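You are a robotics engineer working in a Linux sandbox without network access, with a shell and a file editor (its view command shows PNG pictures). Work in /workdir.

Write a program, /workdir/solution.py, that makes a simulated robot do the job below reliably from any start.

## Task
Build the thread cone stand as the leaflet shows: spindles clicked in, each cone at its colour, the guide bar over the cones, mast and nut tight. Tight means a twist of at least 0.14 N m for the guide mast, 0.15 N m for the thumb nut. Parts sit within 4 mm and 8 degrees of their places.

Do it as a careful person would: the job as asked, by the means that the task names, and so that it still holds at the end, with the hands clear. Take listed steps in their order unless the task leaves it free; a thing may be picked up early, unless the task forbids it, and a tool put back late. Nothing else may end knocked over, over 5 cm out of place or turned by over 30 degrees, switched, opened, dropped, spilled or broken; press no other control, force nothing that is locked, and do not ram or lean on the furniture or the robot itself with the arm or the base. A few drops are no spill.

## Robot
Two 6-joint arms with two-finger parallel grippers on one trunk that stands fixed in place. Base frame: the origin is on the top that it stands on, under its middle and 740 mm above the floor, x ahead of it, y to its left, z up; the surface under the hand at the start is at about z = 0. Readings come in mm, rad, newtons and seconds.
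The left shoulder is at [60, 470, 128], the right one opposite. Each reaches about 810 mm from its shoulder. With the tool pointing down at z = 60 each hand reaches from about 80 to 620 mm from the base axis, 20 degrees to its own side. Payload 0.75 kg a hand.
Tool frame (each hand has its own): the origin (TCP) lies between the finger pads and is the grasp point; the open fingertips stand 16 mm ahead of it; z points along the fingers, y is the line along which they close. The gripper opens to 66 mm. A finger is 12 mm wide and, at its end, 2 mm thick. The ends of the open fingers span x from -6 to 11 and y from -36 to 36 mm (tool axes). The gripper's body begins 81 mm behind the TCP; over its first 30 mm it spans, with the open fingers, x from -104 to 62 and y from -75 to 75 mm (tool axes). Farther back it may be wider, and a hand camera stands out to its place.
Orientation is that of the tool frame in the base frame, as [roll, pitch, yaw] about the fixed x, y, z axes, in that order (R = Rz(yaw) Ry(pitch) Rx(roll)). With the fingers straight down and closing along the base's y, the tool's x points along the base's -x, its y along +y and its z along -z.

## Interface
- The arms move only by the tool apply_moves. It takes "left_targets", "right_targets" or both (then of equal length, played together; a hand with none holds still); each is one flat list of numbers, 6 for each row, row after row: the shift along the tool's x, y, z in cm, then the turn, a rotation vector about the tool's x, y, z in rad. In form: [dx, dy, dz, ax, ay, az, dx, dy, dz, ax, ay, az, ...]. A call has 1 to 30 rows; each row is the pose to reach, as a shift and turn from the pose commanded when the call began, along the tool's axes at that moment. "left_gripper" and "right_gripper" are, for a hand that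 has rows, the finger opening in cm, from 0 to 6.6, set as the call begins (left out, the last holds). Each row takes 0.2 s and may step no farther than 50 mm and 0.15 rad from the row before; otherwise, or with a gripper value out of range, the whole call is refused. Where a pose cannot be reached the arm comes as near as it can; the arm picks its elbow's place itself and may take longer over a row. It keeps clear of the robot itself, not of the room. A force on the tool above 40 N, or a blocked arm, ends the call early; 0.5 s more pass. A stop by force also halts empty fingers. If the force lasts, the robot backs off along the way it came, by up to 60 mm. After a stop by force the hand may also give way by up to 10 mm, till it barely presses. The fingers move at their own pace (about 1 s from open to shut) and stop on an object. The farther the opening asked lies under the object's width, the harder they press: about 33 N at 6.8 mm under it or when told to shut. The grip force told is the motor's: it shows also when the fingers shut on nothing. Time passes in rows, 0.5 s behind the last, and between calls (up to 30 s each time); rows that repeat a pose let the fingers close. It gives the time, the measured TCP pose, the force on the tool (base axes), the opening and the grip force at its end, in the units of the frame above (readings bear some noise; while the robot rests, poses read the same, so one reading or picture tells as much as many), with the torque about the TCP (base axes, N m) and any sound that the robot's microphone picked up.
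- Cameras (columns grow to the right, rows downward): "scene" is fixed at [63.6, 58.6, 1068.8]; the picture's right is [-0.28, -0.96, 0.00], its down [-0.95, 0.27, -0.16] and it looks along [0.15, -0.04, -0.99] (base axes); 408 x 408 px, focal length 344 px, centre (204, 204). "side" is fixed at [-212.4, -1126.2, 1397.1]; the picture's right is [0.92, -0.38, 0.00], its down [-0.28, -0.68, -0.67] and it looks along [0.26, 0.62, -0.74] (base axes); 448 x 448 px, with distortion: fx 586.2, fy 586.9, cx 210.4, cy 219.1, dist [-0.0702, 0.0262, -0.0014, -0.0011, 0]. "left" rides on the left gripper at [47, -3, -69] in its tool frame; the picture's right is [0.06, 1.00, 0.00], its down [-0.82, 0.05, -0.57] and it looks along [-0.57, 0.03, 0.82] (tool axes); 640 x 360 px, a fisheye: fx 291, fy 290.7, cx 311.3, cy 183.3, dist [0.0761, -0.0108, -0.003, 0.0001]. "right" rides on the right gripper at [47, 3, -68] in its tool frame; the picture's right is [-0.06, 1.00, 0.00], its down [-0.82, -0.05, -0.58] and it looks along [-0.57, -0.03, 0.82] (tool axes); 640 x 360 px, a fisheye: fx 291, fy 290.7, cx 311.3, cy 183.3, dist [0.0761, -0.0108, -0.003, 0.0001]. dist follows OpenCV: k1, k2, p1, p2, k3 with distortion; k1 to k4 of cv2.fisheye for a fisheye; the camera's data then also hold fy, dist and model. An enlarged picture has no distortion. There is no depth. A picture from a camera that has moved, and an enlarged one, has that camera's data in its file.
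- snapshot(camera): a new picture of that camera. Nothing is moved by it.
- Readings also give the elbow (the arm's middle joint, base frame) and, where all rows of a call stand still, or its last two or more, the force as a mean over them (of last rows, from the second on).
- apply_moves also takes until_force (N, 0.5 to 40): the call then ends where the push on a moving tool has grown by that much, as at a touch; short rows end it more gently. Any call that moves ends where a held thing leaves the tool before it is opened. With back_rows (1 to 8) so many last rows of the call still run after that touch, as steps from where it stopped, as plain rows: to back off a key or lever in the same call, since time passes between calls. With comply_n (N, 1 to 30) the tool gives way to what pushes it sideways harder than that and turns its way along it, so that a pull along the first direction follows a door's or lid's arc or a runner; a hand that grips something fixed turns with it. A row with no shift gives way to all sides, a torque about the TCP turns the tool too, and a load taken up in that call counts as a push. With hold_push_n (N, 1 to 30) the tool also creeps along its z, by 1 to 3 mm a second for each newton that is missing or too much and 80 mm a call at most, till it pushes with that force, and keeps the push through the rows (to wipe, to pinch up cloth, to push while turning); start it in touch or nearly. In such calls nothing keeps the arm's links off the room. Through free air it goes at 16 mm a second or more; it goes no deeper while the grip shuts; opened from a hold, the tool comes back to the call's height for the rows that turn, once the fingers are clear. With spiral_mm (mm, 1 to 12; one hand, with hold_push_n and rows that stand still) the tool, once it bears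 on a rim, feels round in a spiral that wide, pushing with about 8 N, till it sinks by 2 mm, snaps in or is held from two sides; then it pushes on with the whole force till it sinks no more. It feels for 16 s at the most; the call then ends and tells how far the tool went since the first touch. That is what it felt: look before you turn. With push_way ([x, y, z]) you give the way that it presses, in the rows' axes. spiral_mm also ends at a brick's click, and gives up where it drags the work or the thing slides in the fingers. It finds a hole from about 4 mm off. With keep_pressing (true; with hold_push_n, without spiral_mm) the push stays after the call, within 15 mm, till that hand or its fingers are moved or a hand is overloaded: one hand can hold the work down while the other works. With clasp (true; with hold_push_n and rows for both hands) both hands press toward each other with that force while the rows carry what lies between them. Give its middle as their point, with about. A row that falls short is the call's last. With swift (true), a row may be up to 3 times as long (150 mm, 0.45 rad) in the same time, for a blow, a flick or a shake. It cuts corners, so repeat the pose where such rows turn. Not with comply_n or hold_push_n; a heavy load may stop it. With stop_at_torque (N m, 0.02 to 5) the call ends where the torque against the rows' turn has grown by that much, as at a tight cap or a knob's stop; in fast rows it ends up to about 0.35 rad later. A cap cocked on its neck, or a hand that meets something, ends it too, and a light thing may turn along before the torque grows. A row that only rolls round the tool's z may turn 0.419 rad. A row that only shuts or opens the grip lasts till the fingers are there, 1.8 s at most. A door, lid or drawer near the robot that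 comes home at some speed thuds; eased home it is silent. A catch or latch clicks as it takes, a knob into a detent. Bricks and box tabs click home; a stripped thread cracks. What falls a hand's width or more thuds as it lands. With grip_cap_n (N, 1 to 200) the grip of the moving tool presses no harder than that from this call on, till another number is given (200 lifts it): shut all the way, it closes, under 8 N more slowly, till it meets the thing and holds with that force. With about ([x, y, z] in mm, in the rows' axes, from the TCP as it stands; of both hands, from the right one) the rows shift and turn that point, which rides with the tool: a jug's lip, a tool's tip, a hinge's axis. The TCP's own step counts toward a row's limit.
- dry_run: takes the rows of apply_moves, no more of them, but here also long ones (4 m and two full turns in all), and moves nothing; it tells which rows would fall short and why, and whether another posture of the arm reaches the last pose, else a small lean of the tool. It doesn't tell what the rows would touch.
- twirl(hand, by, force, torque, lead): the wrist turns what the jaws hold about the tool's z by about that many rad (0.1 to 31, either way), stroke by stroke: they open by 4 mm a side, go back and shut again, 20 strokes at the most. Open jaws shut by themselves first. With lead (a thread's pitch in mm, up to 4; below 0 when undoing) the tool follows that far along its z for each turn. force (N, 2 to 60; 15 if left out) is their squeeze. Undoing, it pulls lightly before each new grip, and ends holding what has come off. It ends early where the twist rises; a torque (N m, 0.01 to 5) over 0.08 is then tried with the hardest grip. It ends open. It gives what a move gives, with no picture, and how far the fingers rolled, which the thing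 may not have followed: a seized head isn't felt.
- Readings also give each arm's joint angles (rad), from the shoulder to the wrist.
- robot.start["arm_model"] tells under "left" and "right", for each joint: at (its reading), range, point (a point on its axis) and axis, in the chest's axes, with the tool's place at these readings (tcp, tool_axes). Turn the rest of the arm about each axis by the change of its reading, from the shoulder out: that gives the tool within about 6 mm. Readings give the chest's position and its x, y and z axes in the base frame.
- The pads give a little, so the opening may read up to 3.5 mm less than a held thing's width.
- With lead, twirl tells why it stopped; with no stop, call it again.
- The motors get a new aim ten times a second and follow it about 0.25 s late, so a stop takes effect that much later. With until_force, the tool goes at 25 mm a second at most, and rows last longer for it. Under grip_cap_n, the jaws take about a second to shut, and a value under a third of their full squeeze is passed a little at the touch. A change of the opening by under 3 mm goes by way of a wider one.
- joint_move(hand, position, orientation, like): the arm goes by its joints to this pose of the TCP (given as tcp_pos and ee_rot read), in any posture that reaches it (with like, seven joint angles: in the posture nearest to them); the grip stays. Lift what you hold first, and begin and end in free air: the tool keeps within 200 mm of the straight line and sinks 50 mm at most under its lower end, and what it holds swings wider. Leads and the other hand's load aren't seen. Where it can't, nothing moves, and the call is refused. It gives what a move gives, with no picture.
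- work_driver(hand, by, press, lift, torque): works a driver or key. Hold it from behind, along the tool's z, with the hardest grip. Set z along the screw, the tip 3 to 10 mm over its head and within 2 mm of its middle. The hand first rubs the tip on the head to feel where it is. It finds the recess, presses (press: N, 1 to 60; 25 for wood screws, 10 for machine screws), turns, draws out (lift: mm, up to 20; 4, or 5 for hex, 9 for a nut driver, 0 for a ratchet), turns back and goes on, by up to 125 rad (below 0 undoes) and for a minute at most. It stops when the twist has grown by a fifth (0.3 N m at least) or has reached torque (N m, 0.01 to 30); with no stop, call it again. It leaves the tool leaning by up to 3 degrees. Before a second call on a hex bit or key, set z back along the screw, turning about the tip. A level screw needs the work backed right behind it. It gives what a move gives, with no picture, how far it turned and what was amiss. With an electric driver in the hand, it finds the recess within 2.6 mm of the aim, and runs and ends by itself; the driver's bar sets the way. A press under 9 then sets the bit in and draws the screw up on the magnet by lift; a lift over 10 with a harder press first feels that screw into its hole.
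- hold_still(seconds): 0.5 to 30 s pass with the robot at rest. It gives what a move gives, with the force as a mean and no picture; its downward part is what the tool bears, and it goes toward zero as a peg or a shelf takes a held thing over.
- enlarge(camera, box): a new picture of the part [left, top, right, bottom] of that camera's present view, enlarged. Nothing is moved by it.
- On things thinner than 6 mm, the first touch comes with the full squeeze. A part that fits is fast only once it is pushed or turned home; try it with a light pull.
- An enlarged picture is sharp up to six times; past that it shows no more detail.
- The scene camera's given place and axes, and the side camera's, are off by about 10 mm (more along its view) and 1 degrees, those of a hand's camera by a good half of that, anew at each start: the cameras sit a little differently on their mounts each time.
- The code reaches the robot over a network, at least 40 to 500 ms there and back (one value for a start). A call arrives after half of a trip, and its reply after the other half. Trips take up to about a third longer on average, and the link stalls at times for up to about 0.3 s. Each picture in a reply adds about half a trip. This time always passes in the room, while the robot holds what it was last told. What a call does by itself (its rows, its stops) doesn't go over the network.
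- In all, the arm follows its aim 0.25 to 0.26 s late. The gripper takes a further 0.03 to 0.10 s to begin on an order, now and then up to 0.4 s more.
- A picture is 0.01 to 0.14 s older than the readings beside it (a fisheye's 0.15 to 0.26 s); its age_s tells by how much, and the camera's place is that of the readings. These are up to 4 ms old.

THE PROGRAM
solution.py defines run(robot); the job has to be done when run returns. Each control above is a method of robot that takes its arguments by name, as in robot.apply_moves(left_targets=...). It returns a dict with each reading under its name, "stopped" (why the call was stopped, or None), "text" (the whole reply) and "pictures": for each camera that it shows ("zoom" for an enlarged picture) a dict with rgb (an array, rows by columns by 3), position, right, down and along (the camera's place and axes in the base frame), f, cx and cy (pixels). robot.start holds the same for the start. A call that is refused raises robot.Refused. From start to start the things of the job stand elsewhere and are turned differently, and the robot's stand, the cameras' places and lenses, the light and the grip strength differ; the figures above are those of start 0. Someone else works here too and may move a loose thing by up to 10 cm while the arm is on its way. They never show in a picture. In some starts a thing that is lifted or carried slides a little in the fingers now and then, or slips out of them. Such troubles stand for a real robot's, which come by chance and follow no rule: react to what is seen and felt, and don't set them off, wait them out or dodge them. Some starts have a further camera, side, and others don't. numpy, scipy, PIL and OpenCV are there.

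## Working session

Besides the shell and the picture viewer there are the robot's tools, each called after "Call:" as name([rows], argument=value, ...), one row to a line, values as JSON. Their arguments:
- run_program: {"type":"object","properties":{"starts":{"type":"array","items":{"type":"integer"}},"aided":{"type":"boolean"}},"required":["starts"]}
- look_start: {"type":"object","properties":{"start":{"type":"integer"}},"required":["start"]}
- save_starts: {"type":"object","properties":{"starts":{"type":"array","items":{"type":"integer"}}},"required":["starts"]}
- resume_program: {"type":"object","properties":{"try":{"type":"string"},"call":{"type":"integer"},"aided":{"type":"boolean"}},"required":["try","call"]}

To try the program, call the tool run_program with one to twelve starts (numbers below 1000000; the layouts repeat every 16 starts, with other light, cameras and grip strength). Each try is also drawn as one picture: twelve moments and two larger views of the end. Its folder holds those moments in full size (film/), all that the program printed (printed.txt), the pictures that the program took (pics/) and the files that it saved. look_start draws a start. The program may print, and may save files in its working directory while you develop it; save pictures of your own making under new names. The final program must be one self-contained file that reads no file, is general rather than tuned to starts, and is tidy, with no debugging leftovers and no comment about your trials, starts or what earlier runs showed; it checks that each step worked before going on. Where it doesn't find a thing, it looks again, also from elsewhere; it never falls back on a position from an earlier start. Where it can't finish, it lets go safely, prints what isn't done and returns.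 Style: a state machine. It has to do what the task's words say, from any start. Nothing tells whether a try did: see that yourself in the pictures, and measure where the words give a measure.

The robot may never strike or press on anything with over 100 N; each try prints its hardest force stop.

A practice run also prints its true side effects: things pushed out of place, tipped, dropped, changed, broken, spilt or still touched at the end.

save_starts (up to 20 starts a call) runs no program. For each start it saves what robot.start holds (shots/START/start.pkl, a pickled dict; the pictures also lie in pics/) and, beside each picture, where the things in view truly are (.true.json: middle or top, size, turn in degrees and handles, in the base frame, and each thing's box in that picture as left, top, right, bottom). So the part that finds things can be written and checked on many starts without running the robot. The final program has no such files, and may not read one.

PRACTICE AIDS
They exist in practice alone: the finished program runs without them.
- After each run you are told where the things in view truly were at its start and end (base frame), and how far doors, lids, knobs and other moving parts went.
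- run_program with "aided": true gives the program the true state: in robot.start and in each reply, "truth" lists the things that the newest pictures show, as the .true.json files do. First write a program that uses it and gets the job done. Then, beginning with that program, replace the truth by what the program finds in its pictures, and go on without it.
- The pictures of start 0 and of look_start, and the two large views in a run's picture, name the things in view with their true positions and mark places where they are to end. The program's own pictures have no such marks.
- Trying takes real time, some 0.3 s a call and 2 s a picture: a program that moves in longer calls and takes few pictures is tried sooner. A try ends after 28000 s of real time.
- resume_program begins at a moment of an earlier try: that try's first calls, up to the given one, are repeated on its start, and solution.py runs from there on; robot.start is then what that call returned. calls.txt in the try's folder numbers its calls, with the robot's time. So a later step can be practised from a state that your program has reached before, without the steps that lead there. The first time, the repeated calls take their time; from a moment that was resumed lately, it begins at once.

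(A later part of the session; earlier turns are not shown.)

```bash
cd /workdir; cat src/g_shapes.py
```

```text
# ---------------------------------------------------------------- shapes, and fitting them to pictures

class Solid:
    """A shape that stands on its origin. It looks the same after each of its turns about z."""

    def __init__(self, radius, height, turns):
        self.radius, self.height = radius, height
        self.middle, self.reach = UP * height / 2, np.hypot(radius, height / 2)
        self.turns = pose(about(2, turns))

    def resting(self, x, y, level, azimuth=0.0, tilt=0.0):
        """Its pose on a level surface with its middle over x, y and its top tilted toward the azimuth."""
        R = about(2, azimuth) @ about(1, tilt)
        return pose(R, np.r_[np.array([x, y]) - (R @ self.middle)[:2], level - (self.corners @ R[2]).min()])

    def wobble(self, T, doubt):
        """Likely nudges of the solid where it rests, if its place is known to about doubt (mm)."""
        hinges = [T[:3, k] * min(0.6 * doubt / lever, 0.12) for k, lever in self.levers.items()]
        return freedom(T, carry(T, self.middle), np.diag([doubt, doubt, min(doubt, 2.0)]), hinges)

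    def apart(self, A, B):
        """How far the solid's ends lie apart in two poses."""
        return length(carry(A, self.ends) - carry(B, self.ends)).max(-1)


class Slab(Solid):
    """A box that is long in y, with rings (y, radius) drawn on its top."""

    def __init__(self, width, long, height, rings=()):
        super().__init__(np.hypot(width, long) / 2, height, [0, np.pi])
        self.half, self.rings = np.array([width, long, height]) / 2, rings
        self.corners = self.middle + grid(*[(-1, 1)] * 3) * self.half
        self.ends = np.array([(0, -long / 2, 0), (0, long / 2, 0), (0, 0, height)], float)
        self.hull, self.levers = self.corners, {0: 2 * long, 1: long, 2: long / 2}

    def radius_at(self, z):
        return self.half[0] + 0 * z

    def outline(self, eye):
        points, tangents, contour = [], [], []
        seen = np.sign(eye - self.middle) * (np.abs(eye - self.middle) > self.half)
        for along in range(3):
            i, j = (along + 1) % 3, (along + 2) % 3
            count = int(np.clip(2 * self.half[along] / 2.5, 2, 44))
            for a, b in grid((-1, 1), (-1, 1)):
                if seen[i] == a or seen[j] == b:
                    run = np.zeros((count, 3))
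                    run[:, along], run[:, i], run[:, j] = cells(1, count / 2), a, b
                    points.append(self.middle + run * self.half), tangents.append(np.eye(3)[along] + 0 * run)
                    contour.append(np.full(count, (seen[i] == a) != (seen[j] == b)))
        for y, radius in self.rings if eye[2] > self.height + 0.2 * length(eye) else ():
            radial = ring(16)
            points.append(radius * radial + (0, y, self.height)), tangents.append(np.cross(UP, radial))
            contour.append(np.ones(16, bool))
        return (np.concatenate(column) for column in (points, tangents, contour))

    def hides(self, eye, points, margin=0.0):
        sight = unit(eye - points) + 1e-9
        low, high = ((self.middle + side * (self.half + margin) - points) / sight for side in (-1, 1))
        enters, leaves = np.minimum(low, high).max(1), np.maximum(low, high).min(1)
        return (leaves > np.maximum(enters, 0.7)) & (enters < length(eye - points))

    def blocks(self, T):
        return [block(T @ pose(p=self.middle), self.half)]

    def balls(self):
        radius = 1.2 * self.half[2]
        spots = grid(np.array([-1, 1]) * (self.half[0] - 0.7 * radius), span(self.half[1] - radius, 12), [self.half[2]])
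        return np.c_[spots, np.full(len(spots), radius)]


def ring(count):
    angles = np.linspace(0, 2 * np.pi, int(count), endpoint=False)
    return np.c_[np.cos(angles), np.sin(angles), 0 * angles]


class Round(Solid):
    """A solid of revolution about z. The profile (radius, z) runs from the foot to the top."""

    def __init__(self, profile, bores=(), cuts=(), crease=0.85):
        self.profile = np.array([(0, profile[0][1]), *profile, (0, profile[-1][1])], float)
        super().__init__(*self.profile.max(0), np.arange(36) * np.pi / 18)
        self.bores, self.crease = bores, crease
        self.corners = np.array([(side * radius, 0, z) for radius, z in self.profile for side in (-1, 1)])
        self.ends = np.outer([0, self.height], UP)
        self.hull = np.concatenate([radius * ring(8) + z * UP for radius, z in self.profile[1:-1]])
        self.levers = {0: self.reach, 1: self.reach}
        self.cuts = (0, *cuts, self.height)
        run = unit(np.diff(self.profile, axis=0))
        self.normals = np.c_[run[:, 1], -run[:, 0]]

    def radius_at(self, z):
        return np.interp(z, self.profile[:, 1] + 1e-4 * np.arange(len(self.profile)), self.profile[:, 0])

    def holds(self, points, margin=0.0):
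        z = points[..., 2]
        within = np.hypot(points[..., 0], points[..., 1]) < self.radius_at(np.clip(z, 0.01, self.height - 0.01)) + margin
        return within & (z > -margin) & (z < self.height + margin)

    def outline(self, eye):
        """Points of the edges that may show from the eye, their tangents, and whether they lie on the contour."""
        points, tangents, contour = [], [], []

        def facing(k, radial, point):
            return ((eye - point) * (self.normals[k, 0] * radial + self.normals[k, 1] * UP)).sum(-1) > 0

        for k, (radius, z) in enumerate(self.profile[1:-1]):
            radial = ring(np.clip(2.2 * radius, 12, 36))
            circle = radius * radial + z * UP
            below, above = facing(k, radial, circle), facing(k + 1, radial, circle)
            convex = self.normals[k, 0] * self.normals[k + 1, 1] > self.normals[k, 1] * self.normals[k + 1, 0]
            shown = (below != above) & convex | below & above & (self.normals[k] @ self.normals[k + 1] < self.crease)
            points.append(circle[shown]), tangents.append(np.cross(UP, radial[shown])), contour.append((below != above)[shown])
        for radius, z in self.bores:
            if (eye[2] - z) * (1 if z else -1) > 0.25 * length(eye):
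                radial = ring(np.clip(2.2 * radius, 12, 36))
                points.append(radius * radial + z * UP), tangents.append(np.cross(UP, radial)), contour.append(radial[:, 0] > 2)
        for (r0, z0), (r1, z1), (outward, upward) in zip(self.profile, self.profile[1:], self.normals):
            cosine = (outward * r0 + upward * (z0 - eye[2])) / max(outward * np.hypot(eye[0], eye[1]), 1e-9)
            if z1 - z0 > 2.5 and abs(cosine) < 0.97:
                count = int(np.clip((z1 - z0) / 3.5, 2, 16))
                share = (np.arange(count)[:, None] + 0.5) / count
                for angle in np.arctan2(eye[1], eye[0]) + np.arccos(cosine) * np.array([-1, 1]):
                    radial = np.array([np.cos(angle), np.sin(angle), 0])
                    a, b = r0 * radial + z0 * UP, r1 * radial + z1 * UP
                    points.append(a + (b - a) * share), tangents.append(unit(b - a) + 0 * share), contour.append(share[:, 0] > 0)
        points, tangents, contour = (np.concatenate(column) for column in (points, tangents, contour))
        shown = ~self.hides(eye, points, -0.25)
        return points[shown], tangents[shown], contour[shown]

    def hides(self, eye, points, margin=0.0):
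        """Whether the solid stands between the eye and the points."""
        sight = unit(eye - points)
        beyond = np.maximum(((self.middle - points) * sight).sum(-1) - self.reach, 0)
        steps = np.minimum(beyond[:, None] + np.linspace(0.7, 2 * self.reach, 70), length(eye - points)[:, None])
        return self.holds(points[:, None] + sight[:, None] * steps[..., None], margin).any(1)

    def blocks(self, T):
        """Cylinders that cover the solid."""
        levels = self.cuts
        radii = [self.radius_at(np.linspace(a + 0.1, b - 0.1, 12)).max() for a, b in zip(levels, levels[1:])]
        return [block(T @ pose(p=(0, 0, (a + b) / 2)), (r, r, (b - a) / 2), True) for a, b, r in zip(levels, levels[1:], radii)]

    def balls(self):
        """Small balls on the surface, for keeping the part clear of others while it is carried."""
        levels = np.linspace(3, self.height - 3, int(self.height / max(7, 0.6 * self.radius)) + 2)
        if self.radius < 4:
            return np.array([(0, 0, z, self.radius) for z in levels])
        return np.array([((r - 3) * np.cos(a), (r - 3) * np.sin(a), z, 3) for z, r in zip(levels, self.radius_at(levels))
                         for a in np.linspace(0, 2 * np.pi, int(4 + r / 2.5), endpoint=False)])


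def fingers_hide(tool, opening, eye, points, margin=1.2):
    """Whether a finger stands between the eye and the points (all in the world)."""
    eye, points = carry(inverse(tool), eye), carry(inverse(tool), points)
    z = np.linspace(15.4 + margin, -60, 52)
    share = (z - eye[2]) / np.maximum(points[:, 2:] - eye[2], 1e-6)
    x, y = (eye[k] + (points[:, k:k + 1] - eye[k]) * share for k in (0, 1))
    depth = np.maximum(15.4 - z, 0)
    return ((share > 0) & (share < 1) & (x > -1.3 - 0.365 * depth - margin) & (x < 8.7 + 0.2 * depth + margin)
            & (np.abs(y) > opening / 2 + 0.1 * depth - margin) & (np.abs(y) < opening / 2 + 1.4 + 0.45 * depth + margin)).any(1)


def edge_field(view, blur):
    """How clearly and in what direction (doubled angle) the picture has an edge near each pixel."""
    if "edges" not in view.cache:
        image = cv2.GaussianBlur(np.log(view.rgb + 25), (0, 0), 1.1)
        gx, gy = cv2.Sobel(image, -1, 1, 0, ksize=3) / 8, cv2.Sobel(image, -1, 0, 1, ksize=3) / 8
        field = np.dstack([(gx * gx - gy * gy).mean(-1), 2 * (gx * gy).mean(-1)])
        strength = length(field)
        nearby = cv2.dilate(strength, np.ones((5, 5), np.uint8))
        view.cache["edges"] = (field / (nearby + 0.008 ** 2)[..., None]).astype(np.float32)
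    blur = round(float(blur), 1)
    if blur not in view.cache:
        view.cache[blur] = cv2.GaussianBlur(view.cache["edges"], (0, 0), blur) * np.float32(np.hypot(blur, 0.9) / 0.9)
    return view.cache[blur]


class Sighting:
    """The edges of a shape at about the pose T as one view would show them."""

    def __init__(self, shape, T, view):
        self.view = view
        self.points, self.tangents, self.contour = shape.outline(carry(inverse(T), view.eye))
        world = carry(T, self.points)
        shown = view.inside(view.project(world), 3) & ~view.hidden(world)
        self.points, self.tangents, self.contour = self.points[shown], self.tangents[shown], self.contour[shown]
        self.weights = np.where(self.contour, 1.0, 0.6)
        self.scale = view.scale(np.median(world[shown], 0) if shown.any() else T[:3, 3])
        self.along = unit(view.project(carry(T, self.points + 0.1 * self.tangents)) - view.project(carry(T, self.points)))
        self.normals = self.along @ np.array([[0.0, -1.0], [1.0, 0.0]])

    def likeness(self, poses, blur):
        """The weighted count of edges that show, for each of many poses."""
        uv = self.view.project(carry(poses, self.points))
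        field = sample(edge_field(self.view, np.clip(blur * self.scale, 0.8, 9)), uv)
        nx, ny = self.normals.T
        return (np.minimum(field[..., 0] * (nx * nx - ny * ny) + field[..., 1] * 2 * nx * ny, 1) * self.view.inside(uv)) @ self.weights

    def measure(self, T, reach):
        """The pixel of the likeliest edge for each point, and how clear that edge is (0 to 1)."""
        uv = self.view.project(carry(T, self.points))
        reach = np.clip(reach * self.scale, 1.5, 25)
        offsets, rows = span(reach + 3, 0.5), np.arange(len(uv))
        strips = uv[:, None, None] + self.normals[:, None, None] * offsets[:, None, None] + self.along[:, None, None] * span(2, 1)[:, None]
        profiles = sample(self.view.rgb, strips).mean(2)
        slopes = 2 * length(gaussian_filter1d(profiles, 2.0, axis=1, order=1)) / (length(profiles) + 43)
        clear = slopes / (slopes + 0.012)
        peaks = (slopes > np.roll(slopes, 1, 1)) & (slopes >= np.roll(slopes, -1, 1)) & (np.abs(offsets) <= reach)
        merit = clear * peaks * np.exp(-0.7 * (offsets / reach) ** 2)
        j = merit[:, 1:-1].argmax(1) + 1
        shift = offsets[j] + 0.5 * summit(*(slopes[rows, j + k] for k in (-1, 0, 1)))
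        return uv + self.normals * shift[:, None], np.clip(2.2 * clear[rows, j] - 0.35, 0, 1) * peaks[rows, j]


def freedom(T, pivot, shifts=(), turns=()):
    """Columns of likely nudges of T: the given shifts, and the given turns about the pivot."""
    return np.array([np.r_[shift, 0, 0, 0] for shift in shifts] + [np.r_[np.cross(w, T[:3, 3] - pivot), w] for w in turns]).T


def polish(shape, T, prior, spread, views, reaches):
    """Fits the outline from the pose T. Gives the pose, the share of edges that agree, and what doubt remains."""
    u = np.linalg.lstsq(spread, difference(T, prior), rcond=None)[0]
    for reach in reaches:
        T = nudged(prior, spread @ u)
        sightings = [sighting for sighting in (Sighting(shape, T, view) for view in views) if len(sighting.points) > 5]
        if not sightings:
            return prior, 0.0, spread
        poses = nudged(prior, (u + 1e-3 * np.r_[np.zeros((1, len(u))), np.eye(len(u))]) @ spread.T)
        columns = []
        for sighting in sightings:
            pixels, clear = sighting.measure(T, reach)
            misfit = ((sighting.view.project(carry(poses, sighting.points)) - pixels) * sighting.normals).sum(-1)
            columns.append((misfit.T / max(0.3 * reach * sighting.scale, 0.5), clear * sighting.weights, sighting.weights))
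        misfit, clear, weights = (np.concatenate(column) for column in zip(*columns))
        r, J = misfit[:, 0], (misfit[:, 1:] - misfit[:, :1]) / 1e-3
        change, trust = np.zeros(len(u)), clear
        for _ in range(8):
            H = 0.3 * (J.T * trust) @ J + np.eye(len(u))
            change = -np.linalg.solve(H, 0.3 * (J.T * trust) @ r + u)
            trust = clear / (1 + ((r + J @ change) / 2) ** 2) ** 2
        u = u + change
    return nudged(prior, spread @ u), trust.sum() / max(weights.sum(), 25), spread @ np.linalg.cholesky(np.linalg.inv(H))


def fit_shape(shape, prior, spread, views, draws=1500):
    """The pose of a shape near the prior, within the freedom given by the columns of spread."""
    sightings = [sighting for sighting in (Sighting(shape, prior, view) for view in views) if len(sighting.points) > 5]
    if not sightings:
        return prior, 0.0, spread
    dice = np.random.default_rng(0)
    wander = shape.apart(nudged(prior, spread.T), prior).max()
    pool, width = np.zeros((1, spread.shape[1])), 1.2
    for blur in (0.3 * wander, 0.15 * wander, 0.07 * wander):
        u = np.r_[pool, pool[dice.integers(len(pool), size=draws)] + width * dice.standard_normal((draws, spread.shape[1]))]
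        poses = nudged(prior, u @ spread.T)
        merit = sum(sighting.likeness(poses, blur) for sighting in sightings) - 0.3 * (u ** 2).sum(1)
        pool, width = u[np.argsort(-merit)[:25]], width * 0.35
    starts = []
    for T in nudged(prior, pool @ spread.T):
        if all(shape.apart(T, other) > 1.5 for other in starts):
            starts.append(T)
    fits = [polish(shape, T, prior, spread, views, (1.6, 0.9, 0.5, 0.3)) for T in starts[:3]]
    return max(fits, key=lambda fit: fit[1])


MAST = Round([(12.5, 0), (12.5, 28), (6, 32), (6, 130), (11.9, 130), (11.9, 150), (3, 150), (3, 165.5), (2, 167)], [(5, 0)], (32, 130, 150))
SPINDLE = Round([(2, 0), (3, 1.2), (3, 78.8), (2, 80)])
ADAPTER = Round([(17, 0), (17, 8), (13, 8), (9.9, 34)], [(3.6, 34)], (8, 21))
CONE = Round([(17.5, 0), (17.5, 5), (21, 5), (23.5, 10), (17.5, 68), (15.2, 72), (9, 72), (8, 82)], [(14, 0), (4.3, 82)],
             (30, 50, 72), 0.3)
NUT = Round([(13.8, 0), (13.8, 13), (12, 16)])
BAR = Slab(20, 264, 9, [(0, 3.5)] + [(y, 6) for y in SEATS])
RACK = Slab(28, 171, 20, [(y, 4) for y in RACK_HOLES])
BASE = Slab(*2 * BASE_HALF, BASE_TOP)
STUD = Round([(4, 0), (4, 9.5), (3, 11)])
```

```bash
cd /workdir; cat src/h_layout.py
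```

```text
# ---------------------------------------------------------------- the parts and where they are

PAD = np.array([1.5, 0.0, 6.0])
ON_AXIS = np.array([0.0, 0.0, 6.0])
TIP_CORNERS = np.array([(-1.3, 0.0, 15.3), (8.6, 0.0, 15.3)])
BACK_OFF = 45.0


class Grasp:
    """A way to hold a part: the pads at a height on its axis, the fingers leaning off that axis.
    A bite limits how far the fingertips reach past the axis, for thin parts that lie."""

    def __init__(self, shape, height, lean, cost, bite=np.inf, pad=PAD):
        self.height, self.lean, self.cost = height, np.radians(lean), cost
        T = pose(DOWN @ about(1, -self.lean), height * UP) @ pose(p=-pad)
        forward = np.sign(T[0, 2])
        T[0, 3] -= forward * max((carry(T, TIP_CORNERS)[:, 0] * forward).max() - bite, 0)
        self.T = flat_pose(0, 0, np.pi / 2) @ T
        self.pad = carry(inverse(self.T), height * UP)
        self.width = 2 * shape.radius_at(np.clip(height + span(8, 1), 0.1, shape.height - 0.1)).max()
        self.opening = min(self.width + 18, 66.0)
        run = np.array([backed(self.T, distance) for distance in (0, 15, 30)])
        self.possible = gaps(shape.blocks(np.eye(4)), placed(run, hand_balls(self.opening))).min() > 1


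class Kind:
    """One sort of part. Its foot meets the stand at the height entry and ends at the height rest."""

    def __init__(self, name, shape, lying, balance, entry, rest, grasps, guide=None):
        self.name, self.shape, self.lying, self.balance = name, shape, np.radians(lying), balance
        self.entry, self.rest, self.guide = entry, rest, guide
        self.depth, self.likeness, self.play = 3.0, 0.4, {'cone': 4}.get(name, 2.0)
        self.landing = {"mast": 30.3, "nut": 188.0}.get(name, rest)
        self.turning = Grasp(shape, {"mast": 143, "nut": 12}.get(name, 0), 0, 0, np.inf, ON_AXIS)
        self.grasps = [grasp for grasp in (Grasp(shape, *style) for style in grasps) if grasp.possible]


def styles(height, costs, *more):
    return [(height, lean, cost, *more) for lean, cost in costs.items()]


ANY_LEAN = {0: 2, 15: 0, 30: 1, 45: 4, 60: 9, -15: 3, -30: 5, -45: 7, -60: 12}
OVERTURNING = {lean: 10 for lean in (90, 120, 135, 150, -90, -120, -135, -150)}
KINDS = {kind.name: kind for kind in (
    Kind("mast", MAST, 90.3, 73, 36.0, BASE_TOP,
         styles(140, {0: 0, 15: 2, 30: 5, 45: 9, -15: 4}) + styles(85, {45: 12, 60: 12, -45: 14, -60: 14})),
    Kind("spindle", SPINDLE, 90, 40, BASE_TOP, 13.0,
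         styles(54, {20: 2, 30: 0, 45: 4}) + styles(49, {53: 10, 60: 16}) + styles(44, {35: 12, 45: 12, 60: 14, -45: 18}, 1.8)),
    Kind("adapter", ADAPTER, 105.3, 13, 94.0, BASE_TOP, styles(23, ANY_LEAN) + styles(16, OVERTURNING), "spindle"),
    Kind("cone", CONE, 95.9, 36, 94.0, 33.0, styles(56, ANY_LEAN) + styles(40, {45: 8, 60: 10, -45: 10, -60: 12, 90: 10})),
    Kind("bar", BAR, 90, 4.5, 192.0, 175.0, styles(11.5, {0: 0}) + styles(12.5, {12: 3, -12: 3, 25: 8, -25: 8}), "mast"),
    Kind("nut", NUT, 90, 9, 192.0, 184.0,
         styles(12, {0: 0}, np.inf, ON_AXIS) + styles(11, {30: 20, 45: 20, -45: 20}) + styles(6, OVERTURNING), "mast"))}
KIT = {"mast": 1, "spindle": 4, "adapter": 4, "cone": 4, "bar": 1, "nut": 1}


class Part:
    """A part of the kit. Its pose T is None while it is lost; its seat is None while it is loose."""

    def __init__(self, kind, colour=None):
        self.kind, self.shape, self.colour = kind, kind.shape, colour
        self.T = self.seat = None
        self.doubt = 3.0
        self.failures = 0

    def __str__(self):
        return f"{self.colour} cone" if self.colour else self.kind.name


class Seat:
    """A place on the stand, with the part that has been put there."""

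    def __init__(self, kind, y, colour=None):
        self.kind, self.y, self.colour = kind, y, colour
        self.part = None
        self.done = False

    def __str__(self):
        return f"{self.colour + ' ' if self.colour else ''}{self.kind.name}" + (f" at {self.y:+.0f} mm" if self.y else "")


class Layout(Bench):
    """All that is known to stand on the table."""

    def __init__(self):
        super().__init__()
        self.shoulders = []
        self.parts = [Part(KINDS[name]) for name, count in KIT.items() if name != "cone" for _ in range(count)]
        self.parts += [Part(KINDS["cone"], colour) for colour in THREAD_COLOURS]
        self.seats = []
        self.rack = self.rests = None
        self.clutter = []

    def list_seats(self, colours):
        """The seats in the leaflet's order of steps; colours are those of the labels, by seat."""
        self.seats = [Seat(KINDS["mast"], 0)]
        self.seats += [Seat(KINDS[name], y) for name in ("spindle", "adapter") for y in sorted(SEATS)]
        self.seats += [Seat(KINDS["cone"], y, colours[y]) for y in sorted(SEATS, key=abs)]
        self.seats += [Seat(KINDS["bar"], 0), Seat(KINDS["nut"], 0)]

    def seat_pose(self, seat, z=None):
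        return self.base @ pose(p=(0, seat.y, seat.kind.rest if z is None else z))

    def move_base(self, base):
        for part in self.parts:
            if part.seat:
                part.T = base @ inverse(self.base) @ part.T
        self.base = base

    def level(self, points):
        """The height of the surface under the points."""
        on = [(np.abs(carry(inverse(T), points)[..., :2]) < half).all(-1) for T, half in ((self.base, BASE_HALF), (self.mat, MAT_HALF))]
        return np.select(on, [BASE_TOP, MAT_TOP], 0.0)

    def guide(self, seat):
        """The part over whose top the seat's part has to go, if any."""
        return next((other.part for other in self.seats if other.kind.name == seat.kind.guide and other.y == seat.y), None)

    def lift(self, part):
        """How far to lift a part to get it clear, also of the spindle or stud that it may be on."""
        seats = [seat for seat in self.seats if seat.kind is part.kind and length((self.seat_pose(seat) - part.T)[:2, 3]) < 12]
        return max([30.0] + [seat.kind.entry + 12 - part.T[2, 3] for seat in seats])

    def locate(self, view, doubt):
        """Corrects a view's predicted pose, and the base's. Gives the information gained, or None."""
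        predicted, off = view.T, np.sqrt(np.diag(doubt)[:3].max())
        if off > 12:
            view.T = self.base @ inverse(self.search_base(view, self.base, 60, span(0.12, 0.02))[1]) @ view.T
        if off > 1.5 and self.fit_marks(view, np.r_[[15.0] * 3, [0.07] * 3]):
            doubt = np.diag(np.r_[[5.0] * 3, [0.03] * 3] ** 2)
        information, base, on_base, on_mat = self.fit_edges(view, doubt, 0.7)
        if on_base + on_mat < 25:
            view.T = predicted
            return None
        self.move_base(base)
        return information

    def solids(self, *but):
        solids = [(BASE, self.base), (STUD, shifted(self.base, BASE_TOP * UP))]
        solids += [(RACK, self.rack)] if self.rack is not None else []
        return solids + [(part.shape, part.T) for part in self.parts if part not in but and part.T is not None]

    def leaflet(self):
        """The leaflet leans back from just behind the mat."""
        foot = self.mat @ pose(about(1, np.radians(27)), (MAT_HALF[0] + 20, 0, 0))
        return block(foot @ pose(p=(150, 0, 150)), (150, 330, 170))

    def blocks(self, but=None):
        blocks = [block(flat_pose(0, 0, 0, -50), (3000, 3000, 50)), block(self.mat, (*MAT_HALF, MAT_TOP)),
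                  self.leaflet(), post(0, 0, 40, 1200), post(0, 0, 75, 30)]
        for x, y, _ in self.shoulders:
            blocks += [post(x, y, 112, 25), post(x, y, 82, 90), post(x, y, 62, 165)]
        if self.rests is not None:
            blocks.append(block(self.rests, (21, 95, 10)))
        return blocks + self.clutter + [b for shape, T in self.solids(but) for b in shape.blocks(T)]


# ---------------------------------------------------------------- choosing hands and grasps

class Transfer:
    """One hand takes a part to its seat or, if seat is None, to a resting pose on the way."""

    def __init__(self, hand, part, grasp, turn_, seat, goal):
        self.hand, self.part, self.grasp, self.seat, self.goal = hand, part, grasp, seat, goal
        self.grip = turn_ @ grasp.T


class Planner:
    """Finds grasps that are free both where a part is and where it goes."""

    def __init__(self, layout, hands):
        self.layout, self.hands = layout, hands

    def rate(self, hand, part, T, grasps, rises, blocks):
        """The least cost of each grasp with the part at T, and the part's turn that gives it."""
        costs, turns = np.full(len(grasps), np.inf), [None] * len(grasps)
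        for k, grasp in enumerate(grasps):
            tools = T @ part.shape.turns @ grasp.T
            slant = np.abs(tools[:, 2, 1])
            usable = np.nonzero((tools[:, 2, 2] < -0.45) & (slant < 0.4))[0]
            if len(usable):
                runs = np.stack([tools, backed(tools, BACK_OFF)] + [shifted(tools, rise * UP) for rise in rises], 1)[usable]
                cost = Mover(hand, blocks, grasp.opening).rate(runs) + 40 * slant[usable]
                costs[k] = cost.min() + 0.3 * abs(grasp.height - part.kind.balance) * np.sin(tilt_of(T))
                turns[k] = part.shape.turns[usable[cost.argmin()]]
        return costs, turns

    def at_rest(self, part, T):
        blocks = self.layout.blocks(part)
        return [self.rate(hand, part, T, part.kind.grasps, [30], blocks) for hand in self.hands]

    def at_seat(self, part, seat):
        kind, blocks = part.kind, self.layout.blocks(part)
        drop = kind.entry - kind.rest
        costs = [self.rate(hand, part, self.layout.seat_pose(seat), kind.grasps, [drop / 2, drop + 22], blocks)[0] for hand in self.hands]
        return np.array(costs) + np.array([np.inf if kind.name == "nut" and grasp.lean else 0 for grasp in kind.grasps])

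    def best(self, part, picks, places, seat, goal):
        """The cheapest transfer, and its cost."""
        total = np.array([costs for costs, _ in picks]) + places + [grasp.cost for grasp in part.kind.grasps]
        if part.failures:
            total += np.random.default_rng(part.failures).uniform(0, 5 * min(part.failures, 4), total.shape)
        h, k = np.unravel_index(total.argmin(), total.shape)
        if not np.isfinite(total[h, k]):
            return np.inf, None
        return total[h, k], Transfer(self.hands[h], part, part.kind.grasps[k], picks[h][1][k], seat, goal)

    def screwing(self, seat):
        """The hand that can best turn the seat's part from above, and the tool's pose with the wrist wound back."""
        grasp, options = seat.kind.turning, []
        tools = self.layout.seat_pose(seat) @ seat.kind.shape.turns @ grasp.T
        for hand in self.hands:
            tool = tools[np.abs(hand.posture(tools)[:, 5]).argmin()]
            cost = Mover(hand, self.layout.blocks(seat.part), grasp.opening).rate(np.array([[tool, backed(tool, 35)]]))[0]
            options.append((cost, hand, tools[np.abs(hand.posture(tools)[:, 5] + hand.STROKE - 0.1).argmin()]))
        cost, hand, tool = min(options, key=lambda option: option[0])
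        if not np.isfinite(cost):
            raise Trouble(f"no hand can turn the {seat}")
        return hand, tool

    def resting_poses(self, part, upright):
        """Free spots on the mat for setting the part down, those between the arms first."""
        layout = self.layout
        spots = carry(layout.mat, grid(span(120, 15), span(360, 20), [0.0]))
        blocks = layout.blocks(part)[2:]
        extent = part.shape.radius if upright else part.shape.reach
        room = gaps(blocks, np.c_[spots[:, :2], np.full((len(spots), 2), (20.0, 0.0))][:, None]) - extent
        room = np.minimum(room, (MAT_HALF - np.abs(carry(inverse(layout.mat), spots)[:, :2])).min(1) + 8 - extent)
        reach = np.max([length(spots[:, :2] - shoulder[:2]) for shoulder in layout.shoulders], 0)
        chosen = []
        for i in np.argsort(reach - 2 * np.minimum(room, 30)):
            if room[i] > 12 and len(chosen) < 7 and all(length(spots[i] - other) > 50 for other in chosen):
                chosen.append(spots[i])
        if upright:
            return [part.shape.resting(x, y, MAT_TOP) for x, y, _ in chosen]
        return [part.shape.resting(x, y, MAT_TOP, azimuth, part.kind.lying) for x, y, _ in chosen[:3]
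                for azimuth in np.arange(4) * np.pi / 2]

    def next_transfer(self, seats, parts):
        """The best transfer toward one of the seats, by way of a resting pose if there is no direct one."""
        pairs = [(seat, part) for seat in seats for part in parts if part.colour == seat.colour]
        picks = {part: self.at_rest(part, part.T) for part in {part for _, part in pairs}}
        places = {seat: self.at_seat(part, seat) for seat, part in dict(pairs).items()}
        options = []
        for seat, part in pairs:
            cost, transfer = self.best(part, picks[part], places[seat], seat, None)
            options.append((cost + 8 * seats.index(seat) + 10 * part.failures, transfer))
        cost, transfer = min(options, key=lambda option: option[0])
        if cost < 75:
            return transfer
        pairs.sort(key=lambda pair: np.min([costs for costs, _ in picks[pair[1]]]) + 10 * pair[1].failures)
        for seat, part in pairs[:4]:
            upright = tilt_of(part.T) < 2.3 and part.kind.name != "spindle"
            for T in self.resting_poses(part, upright):
                there = self.at_rest(part, T)
                first, relay = self.best(part, picks[part], np.array([costs for costs, _ in there]), None, T)
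                second = self.best(part, there, places[seat], seat, None)[0]
                if tilt_of(T) < tilt_of(part.T) - 1:
                    second = min(second, 150)
                options.append((max(first, second) + 25, relay))
            if min(cost for cost, _ in options) < 100:
                break
        cost, transfer = min(options, key=lambda option: option[0])
        if not np.isfinite(cost):
            raise Trouble(f"no hand can bring the {pairs[0][1]} to its seat")
        return transfer
```

```bash
cd /workdir; cat src/i_hand.py src/k_job.py
```

```text
# ---------------------------------------------------------------- looking, taking, placing and screwing

class Hand(Arm):
    """An arm at work. While it has a part, hold is that part's pose in the tool's frame."""

    PARKED = np.array([0.86, -0.5, 1.92, 0.0, 1.74, 0.0])
    TOUR = [(-50, 60, 270, 0, 0, 0), (-40, 40, 180, -70, 15, 110), (-30, 30, 170, -20, 42, 120),
            (-40, 50, 170, 60, 20, 90), (-30, 60, 180, -30, 35, 180), (-10, 40, 180, -120, 35, 60)]
    HOVER = 22.0
    STROKE = 2.8
    TIGHT = 0.2

    def __init__(self, link, side, layout):
        super().__init__(link, side)
        self.layout = layout
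        self.mirror = 1 if side == "left" else -1
        self.home = self.PARKED * [self.mirror, 1, 1, 1, 1, 1]
        self.part = self.grasp = self.hold = None

    # ---- seeing

    def aimed(self, view):
        view.T = self.tool @ self.calibration.mount()
        view.hand = (self.tool, self.width)
        return view

    def look(self):
        """Takes a picture, and finds from the edges of base and mat where the hand truly is."""
        self.correction = np.eye(4)
        view = self.aimed(self.link.picture(self.side))
        information = self.layout.locate(view, self.calibration.doubt(self.q))
        if information is not None:
            self.calibration.learn(self.q, view.T, information)
            self.correction = view.T @ inverse(self.calibration.camera(self.q))
        return self.aimed(view)

    def calibrate(self):
        """Looks at the base from several sides, with the fingers now open and now half shut."""
        shots = []
        for x, y, z, yaw, lean, side in self.TOUR:
            yaw, lean, side = np.radians([self.mirror * yaw, lean, self.mirror * side])
            R = about(2, side) @ about(1, lean) @ about(2, yaw - side) @ DOWN
            shifts = np.array(sorted(grid(span(40, 20) - 20, self.mirror * np.arange(0, 200, 20), [0, 40, 80]), key=length))
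            stops = pose(R, self.layout.base[:3, 3] + (x, self.mirror * y, z) + shifts)
            free = np.isfinite(self.mover(66).rate(stops[:, None], 30.0))
            if free.any():
                opening = (66, 30)[len(shots) % 2]
                self.travel(stops[free.argmax()], opening)
                shots.append((self.look(), opening))
        if len(self.calibration.sightings) < 3:
            raise Trouble(f"the {self.side} camera does not find the base")
        fit_mount(self.calibration, shots)

    def zoom(self, points):
        """An enlarged picture of the points."""
        size = self.lens.size
        uv = np.clip(self.aimed(self.lens).project(points), 0, size)
        side = np.clip(np.ptp(uv, axis=0).max() + 36, 80, size[1])
        low = np.clip((uv.max(0) + uv.min(0) - side) / 2, 0, size - side)
        return self.aimed(self.link.picture(self.side, [*low, *(low + side)]))

    def covers(self, but):
        held = [(self.part.shape, self.held)] if self.part not in (None, but) else []
        return self.layout.solids(but, self.part) + held

    def examine(self, part, T, spread, points=None):
        """The part's pose from an enlarged picture, or None if it does not show near T."""
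        view = self.zoom(carry(T, part.shape.hull if points is None else points))
        view.covers = self.covers(part)
        for widening in (1, 3):
            found, score, _ = fit_shape(part.shape, T, spread * widening, [view])
            if score > part.kind.likeness:
                return found
        return None

    @property
    def held(self):
        return self.tool @ self.hold

    def check_hold(self, slide=1.0):
        """Measures how the part sits in the fingers."""
        if self.width < max(self.grasp.width - 7, 2.0):
            raise Trouble(f"the {self.part} is not in the fingers")
        x, y, z = self.tool[:3, :3].T
        spread = freedom(self.held, carry(self.tool, self.grasp.pad), [slide * x, 0.4 * y, slide * z],
                         [0.008 * x, 0.008 * z, slide * y / self.part.shape.reach])
        found = self.examine(self.part, self.held, spread)
        if found is None:
            raise Trouble(f"the {self.part} does not show in the fingers")
        self.hold = inverse(self.tool) @ found

    # ---- moving

    def mover(self, opening=0.0):
        load = placed(self.hold, self.part.shape.balls()) if self.part else None
        return Mover(self, self.layout.blocks(self.part), max(opening, self.width), load)

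    def travel(self, T, opening=None):
        self.correction = np.eye(4)
        self.go(self.posture(T), opening)

    def go(self, q, opening=None):
        if not self.command_known:
            self.renew_command()
        self.mover(opening or 0.0).go(q, opening)

    def withdraw(self):
        """From the start, with nothing seen yet: up and in, then round to the side."""
        self.renew_command()
        mover = Mover(self, [], 66)
        high = mover.raised(self.q, max(290 - self.tool[2, 3], 0), 60)
        corners = [self.q, high, np.r_[high[0], self.home[1:]], self.home]
        self.follow(np.concatenate([mover.between(a, b, 35) for a, b in zip(corners, corners[1:])]))

    def park(self):
        if np.abs(self.q - self.home).max() > 0.1:
            self.correction = np.eye(4)
            self.go(self.home)

    def settle(self, T, point, tolerance=0.8):
        """Steers a point of the tool to where it lies at the pose T, sideways more closely than in height."""
        for _ in range(4):
            miss = carry(T, point) - carry(self.tool, point)
            if miss[2] < -2.5:
                self.sink(point, -miss[2])
            elif miss[2] > 2.5:
                self.glide(T, 4)
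            elif length(miss[:2]) > tolerance:
                self.steer(point, miss[:2])

    def reach_in(self, T, pad):
        """The last stretch to a grasp."""
        if self.mover().clearance(self.line(T, 6)).min() < -0.5:
            raise Trouble("something is in the way of the fingers")
        self.glide(backed(T, 12.0), 11)
        self.glide(T, 5)
        self.settle(T, pad)

    def release(self, opening):
        """Opens the fingers and draws them back."""
        self.fingers(opening)
        self.part = None
        self.glide(backed(self.tool, BACK_OFF), 9)

    # ---- taking and placing

    def pick(self, transfer):
        part, grasp = transfer.part, transfer.grasp
        self.travel(backed(part.T @ transfer.grip, BACK_OFF), grasp.opening)
        self.look()
        expected, part.T = part.T, self.examine(part, part.T, part.shape.wobble(part.T, part.doubt))
        if part.T is None:
            raise Trouble(f"the {part} is not where it was")
        part.doubt = 1.5
        if part.shape.apart(part.T, expected) > 12:
            raise Trouble(f"the {part} has shifted")
        self.reach_in(part.T @ transfer.grip, grasp.pad)
        planned = inverse(transfer.grip)
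        self.hold = nudged(planned, difference(inverse(self.tool) @ part.T, planned) * [1, 0, 1, 0, 1, 0])
        self.part, self.grasp, part.seat = part, grasp, None
        self.fingers(0)
        if abs(self.width - grasp.width + 2.5) > 5:
            raise Trouble(f"the fingers did not close on the {part}")
        self.glide(shifted(self.tool, self.layout.lift(part) * UP), 5, free=False)
        self.check_hold(1.5)

    def tool_for(self, goal, rises, wind=0.0):
        """The best pose of the tool that puts the held part at the goal; wind favours a wound-back wrist."""
        tools = goal @ self.part.shape.turns @ inverse(self.hold)
        runs = np.stack([tools, backed(tools, BACK_OFF)] + [shifted(tools, rise * UP) for rise in rises], 1)
        cost = Mover(self, self.layout.blocks(self.part), self.grasp.opening).rate(runs, -0.5) + wind * self.posture(tools)[:, 5]
        if not np.isfinite(cost.min()):
            raise Trouble(f"the {self.part} cannot be placed as it is held")
        return tools[cost.argmin()]

    def peek(self, tool, point):
        """A pose near the given one from which the held part does not hide the point."""
        marks = point + np.r_[3.5 * ring(6), [-6 * UP]]
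        mover = self.mover()
        for shift in sorted(grid(span(36, 9), span(36, 9), [0, 12]), key=length):
            T = shifted(tool, shift)
            camera = T @ self.calibration.mount()
            local = inverse(T @ self.hold)
            hidden = self.part.shape.hides(carry(local, camera[:3, 3]), carry(local, marks), 1.0)
            hidden |= fingers_hide(T, self.width, camera[:3, 3], marks)
            if not hidden.any() and self.lens.inside(self.lens.project(marks, camera), 10).all():
                if np.isfinite(mover.rate(np.array([[T, tool]]), 8.0)[0]):
                    return T
        return tool

    def find_mouth(self, seat):
        """Where the part's foot is to meet the stand; the top of a spindle or of the mast is measured."""
        mouth, guide = self.layout.seat_pose(seat, seat.kind.entry), self.layout.guide(seat)
        if guide:
            height = guide.shape.height
            spread = freedom(guide.T, guide.T[:3, 3], turns=np.eye(3)[:2] * 0.8 / height)
            found = self.examine(guide, guide.T, spread, grid(span(8, 8), span(8, 8), [height - 16, height + 4]))
            if found is not None:
                mouth[:2, 3] = carry(found, height * UP)[:2]
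        return mouth

    def feed(self, mouth, kind):
        """Centres the part's foot over the mouth and lowers it in. False if it stays on the rim."""
        foot = self.hold[:3, 3]
        for _ in range(7):
            miss, arc = (mouth - self.held)[:3, 3], self.levers(foot)[:, 1]
            aside = miss[:2] - miss[2] * arc[:2] / arc[2]
            if miss[2] > -1.2:
                self.glide(shifted(self.tool, np.r_[aside, miss[2] + 6]), 4)
            elif length(aside) > kind.play / 4:
                self.steer(foot, aside)
            else:
                break
        for beyond in (kind.depth + 1.5, 5.5):
            self.sink(foot, max((self.held - mouth)[2, 3], 0) + beyond)
            if (mouth - self.held)[2, 3] > kind.depth:
                return True
        return False

    def turn_at(self, T):
        """The held part's turn about the z of T, as far as that turn does not matter."""
        yaw = yaw_of(inverse(T) @ self.held)
        return np.pi * round(yaw / np.pi) if isinstance(self.part.shape, Slab) else yaw

    def lower(self, goal):
        """Slides the held part straight down to the goal's level and on till it rests."""
        drop = (self.held - goal)[2, 3] - 2
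        if drop > 3:
            self.glide(shifted(self.tool, -drop * UP), 5, free=False)
        for _ in range(4):
            if self.sink(self.hold[:3, 3], 3.5) < 1.5:
                break

    def enter(self, seat):
        """Brings the held part into its seat's mouth."""
        layout, kind = self.layout, seat.kind
        drop = kind.entry - kind.rest
        tool = self.tool_for(layout.seat_pose(seat), [drop / 2, drop + self.HOVER], 4.0 * (kind.name == "nut"))
        hover = shifted(tool, (drop + self.HOVER) * UP)
        if kind.guide:
            hover = self.peek(hover, layout.seat_pose(seat, kind.entry)[:3, 3])
        self.travel(hover)
        for aside in np.r_[np.zeros((2, 3)), 1.5 * ring(5)]:
            self.look()
            self.check_hold()
            mouth = shifted(self.find_mouth(seat), aside)
            over = mouth @ pose(about(2, self.turn_at(mouth))) @ inverse(self.hold)
            self.glide(shifted(over, 14 * UP))
            self.glide(shifted(over, 5 * UP), 4)
            if self.feed(mouth, kind):
                return
            self.glide(shifted(self.tool, 10 * UP), 5, free=False)
            self.glide(hover)
        raise Trouble(f"the {self.part} does not go onto its seat")

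    def set_down(self, goal):
        """Puts the held part on the mat at the goal."""
        self.travel(shifted(self.tool_for(goal, [30]), 30 * UP))
        self.look()
        self.check_hold()
        T = goal @ pose(about(2, self.turn_at(goal))) @ inverse(self.hold)
        self.glide(shifted(T, 5 * UP), 7)
        self.lower(goal)
        self.part.T, self.part.doubt = self.held, 2.0
        self.release(self.grasp.opening)

    # ---- screwing

    def twist(self):
        return -float(self.read("ft_torque") @ self.tool[:3, 2])

    def stroke(self):
        """One clockwise stroke with what the fingers hold. Gives the twist at which it came to a stop, or 0."""
        while not self.spin(self.STROKE, 0.22, stop_at_torque=0.1):
            twists = []
            while len(twists) < 12 and self.command[5] < self.STROKE + 0.15:
                self.spin(self.command[5] + 0.05)
                twists.append(self.twist())
                if len(twists) > 3 and not 0.1 < np.mean(twists[-4:]) < 0.4:
                    break
            if len(twists) > 3 and np.mean(twists[-6:]) > 0.1:
                return np.mean(twists[-6:])
            if self.command[5] > self.STROKE - 0.2:
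                break
        return 0.0

    def screw(self, part, T):
        """Turns the part, stroke by stroke, from the tool's pose T till it is tight."""
        grasp = part.kind.turning
        self.travel(backed(T, 35), grasp.opening)
        self.look()
        self.reach_in(T, grasp.pad)
        for _ in range(16):
            self.fingers(0)
            if abs(self.width - grasp.width + 2) > 4:
                raise Trouble(f"the fingers did not close on the {part}")
            twist = self.stroke()
            self.fingers(grasp.opening)
            if twist > self.TIGHT:
                part.T = self.layout.seat_pose(part.seat)
                return self.glide(backed(self.tool, 35), 8)
            self.spin(-self.STROKE)
            self.settle(pose(T[:3, :3] @ about(2, yaw_of(inverse(T) @ self.tool)), T[:3, 3]), grasp.pad)
        raise Trouble(f"the {part} does not get tight")

    def start_thread(self):
        self.stroke()

    def clicked(self):
        return [sound for sound in self.link.heard if sound in ("snap", "pop")][-1:] == ["snap"]

    def click(self):
        """Pushes the held spindle till it is heard to snap in."""
        for push in (4, 5.5, 7, 8):
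            if not self.clicked():
                self.sink(self.hold[:3, 3], push)
        if not self.clicked():
            raise Trouble("the spindle does not click in")


# ---------------------------------------------------------------- the state machine

class Job:
    """Each state is a method that does its work and returns the next state."""

    def __init__(self, robot):
        self.link, self.layout = Link(robot), Layout()
        self.hands = [Hand(self.link, side, self.layout) for side in ("left", "right")]
        self.layout.shoulders = [hand.linkage.shoulder for hand in self.hands]
        self.planner = Planner(self.layout, self.hands)
        self.transfer = self.seat = None
        self.troubles = 0

    def run(self, state):
        while state:
            try:
                state = state()
            except Trouble as trouble:
                print(f"{state.__name__}: {trouble}")
                self.troubles += 1
                state = self.recover

    def use(self, hand):
        """Only one arm is over the table at a time."""
        for other in self.hands:
            if other is not hand:
                other.park()
        return hand

    def begin(self):
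        for hand in self.hands:
            hand.withdraw()
        return self.survey

    def calibrate(self):
        for hand in self.hands:
            if hand.calibration.mount_sighting is None:
                self.use(hand).calibrate()
        return self.choose

    def choose(self):
        seats = [seat for seat in self.layout.seats if not seat.done]
        if not seats:
            return self.finish
        self.seat = seats[0]
        if self.seat.part:
            return self.fasten
        kind = self.seat.kind
        loose = [part for part in self.layout.parts if part.kind is kind and not part.seat and part.T is not None]
        self.transfer = self.planner.next_transfer([seat for seat in seats if seat.kind is kind], loose)
        return self.pick

    def pick(self):
        self.use(self.transfer.hand).pick(self.transfer)
        return self.place if self.transfer.seat else self.set_down

    def set_down(self):
        self.transfer.hand.set_down(self.transfer.goal)
        return self.choose

    def place(self):
        hand, part, seat = self.transfer.hand, self.transfer.part, self.transfer.seat
        self.link.heard.clear()
        hand.enter(seat)
        hand.lower(self.layout.seat_pose(seat, seat.kind.landing))
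        if seat.kind.name == "spindle":
            hand.click()
        if seat.kind.name == "nut":
            hand.start_thread()
        part.T, part.seat, seat.part, self.seat = hand.held, seat, part, seat
        hand.release(self.transfer.grasp.opening)
        return self.inspect

    def inspect(self):
        hand, seat = self.transfer.hand, self.seat
        part = seat.part
        hand.look()
        part.T = hand.examine(part, part.T, part.shape.wobble(part.T, 1.5))
        if part.T is None:
            raise Trouble(f"the {part} does not show on its seat")
        seat.done = seat.kind.name not in ("mast", "nut")
        return self.choose

    def fasten(self):
        hand, T = self.planner.screwing(self.seat)
        self.use(hand).screw(self.seat.part, T)
        self.seat.done = True
        return self.choose

    def recover(self):
        return None

    def finish(self):
        self.use(None)
        return None


def run(robot):
    job = Job(robot)
    job.run(job.begin)
```

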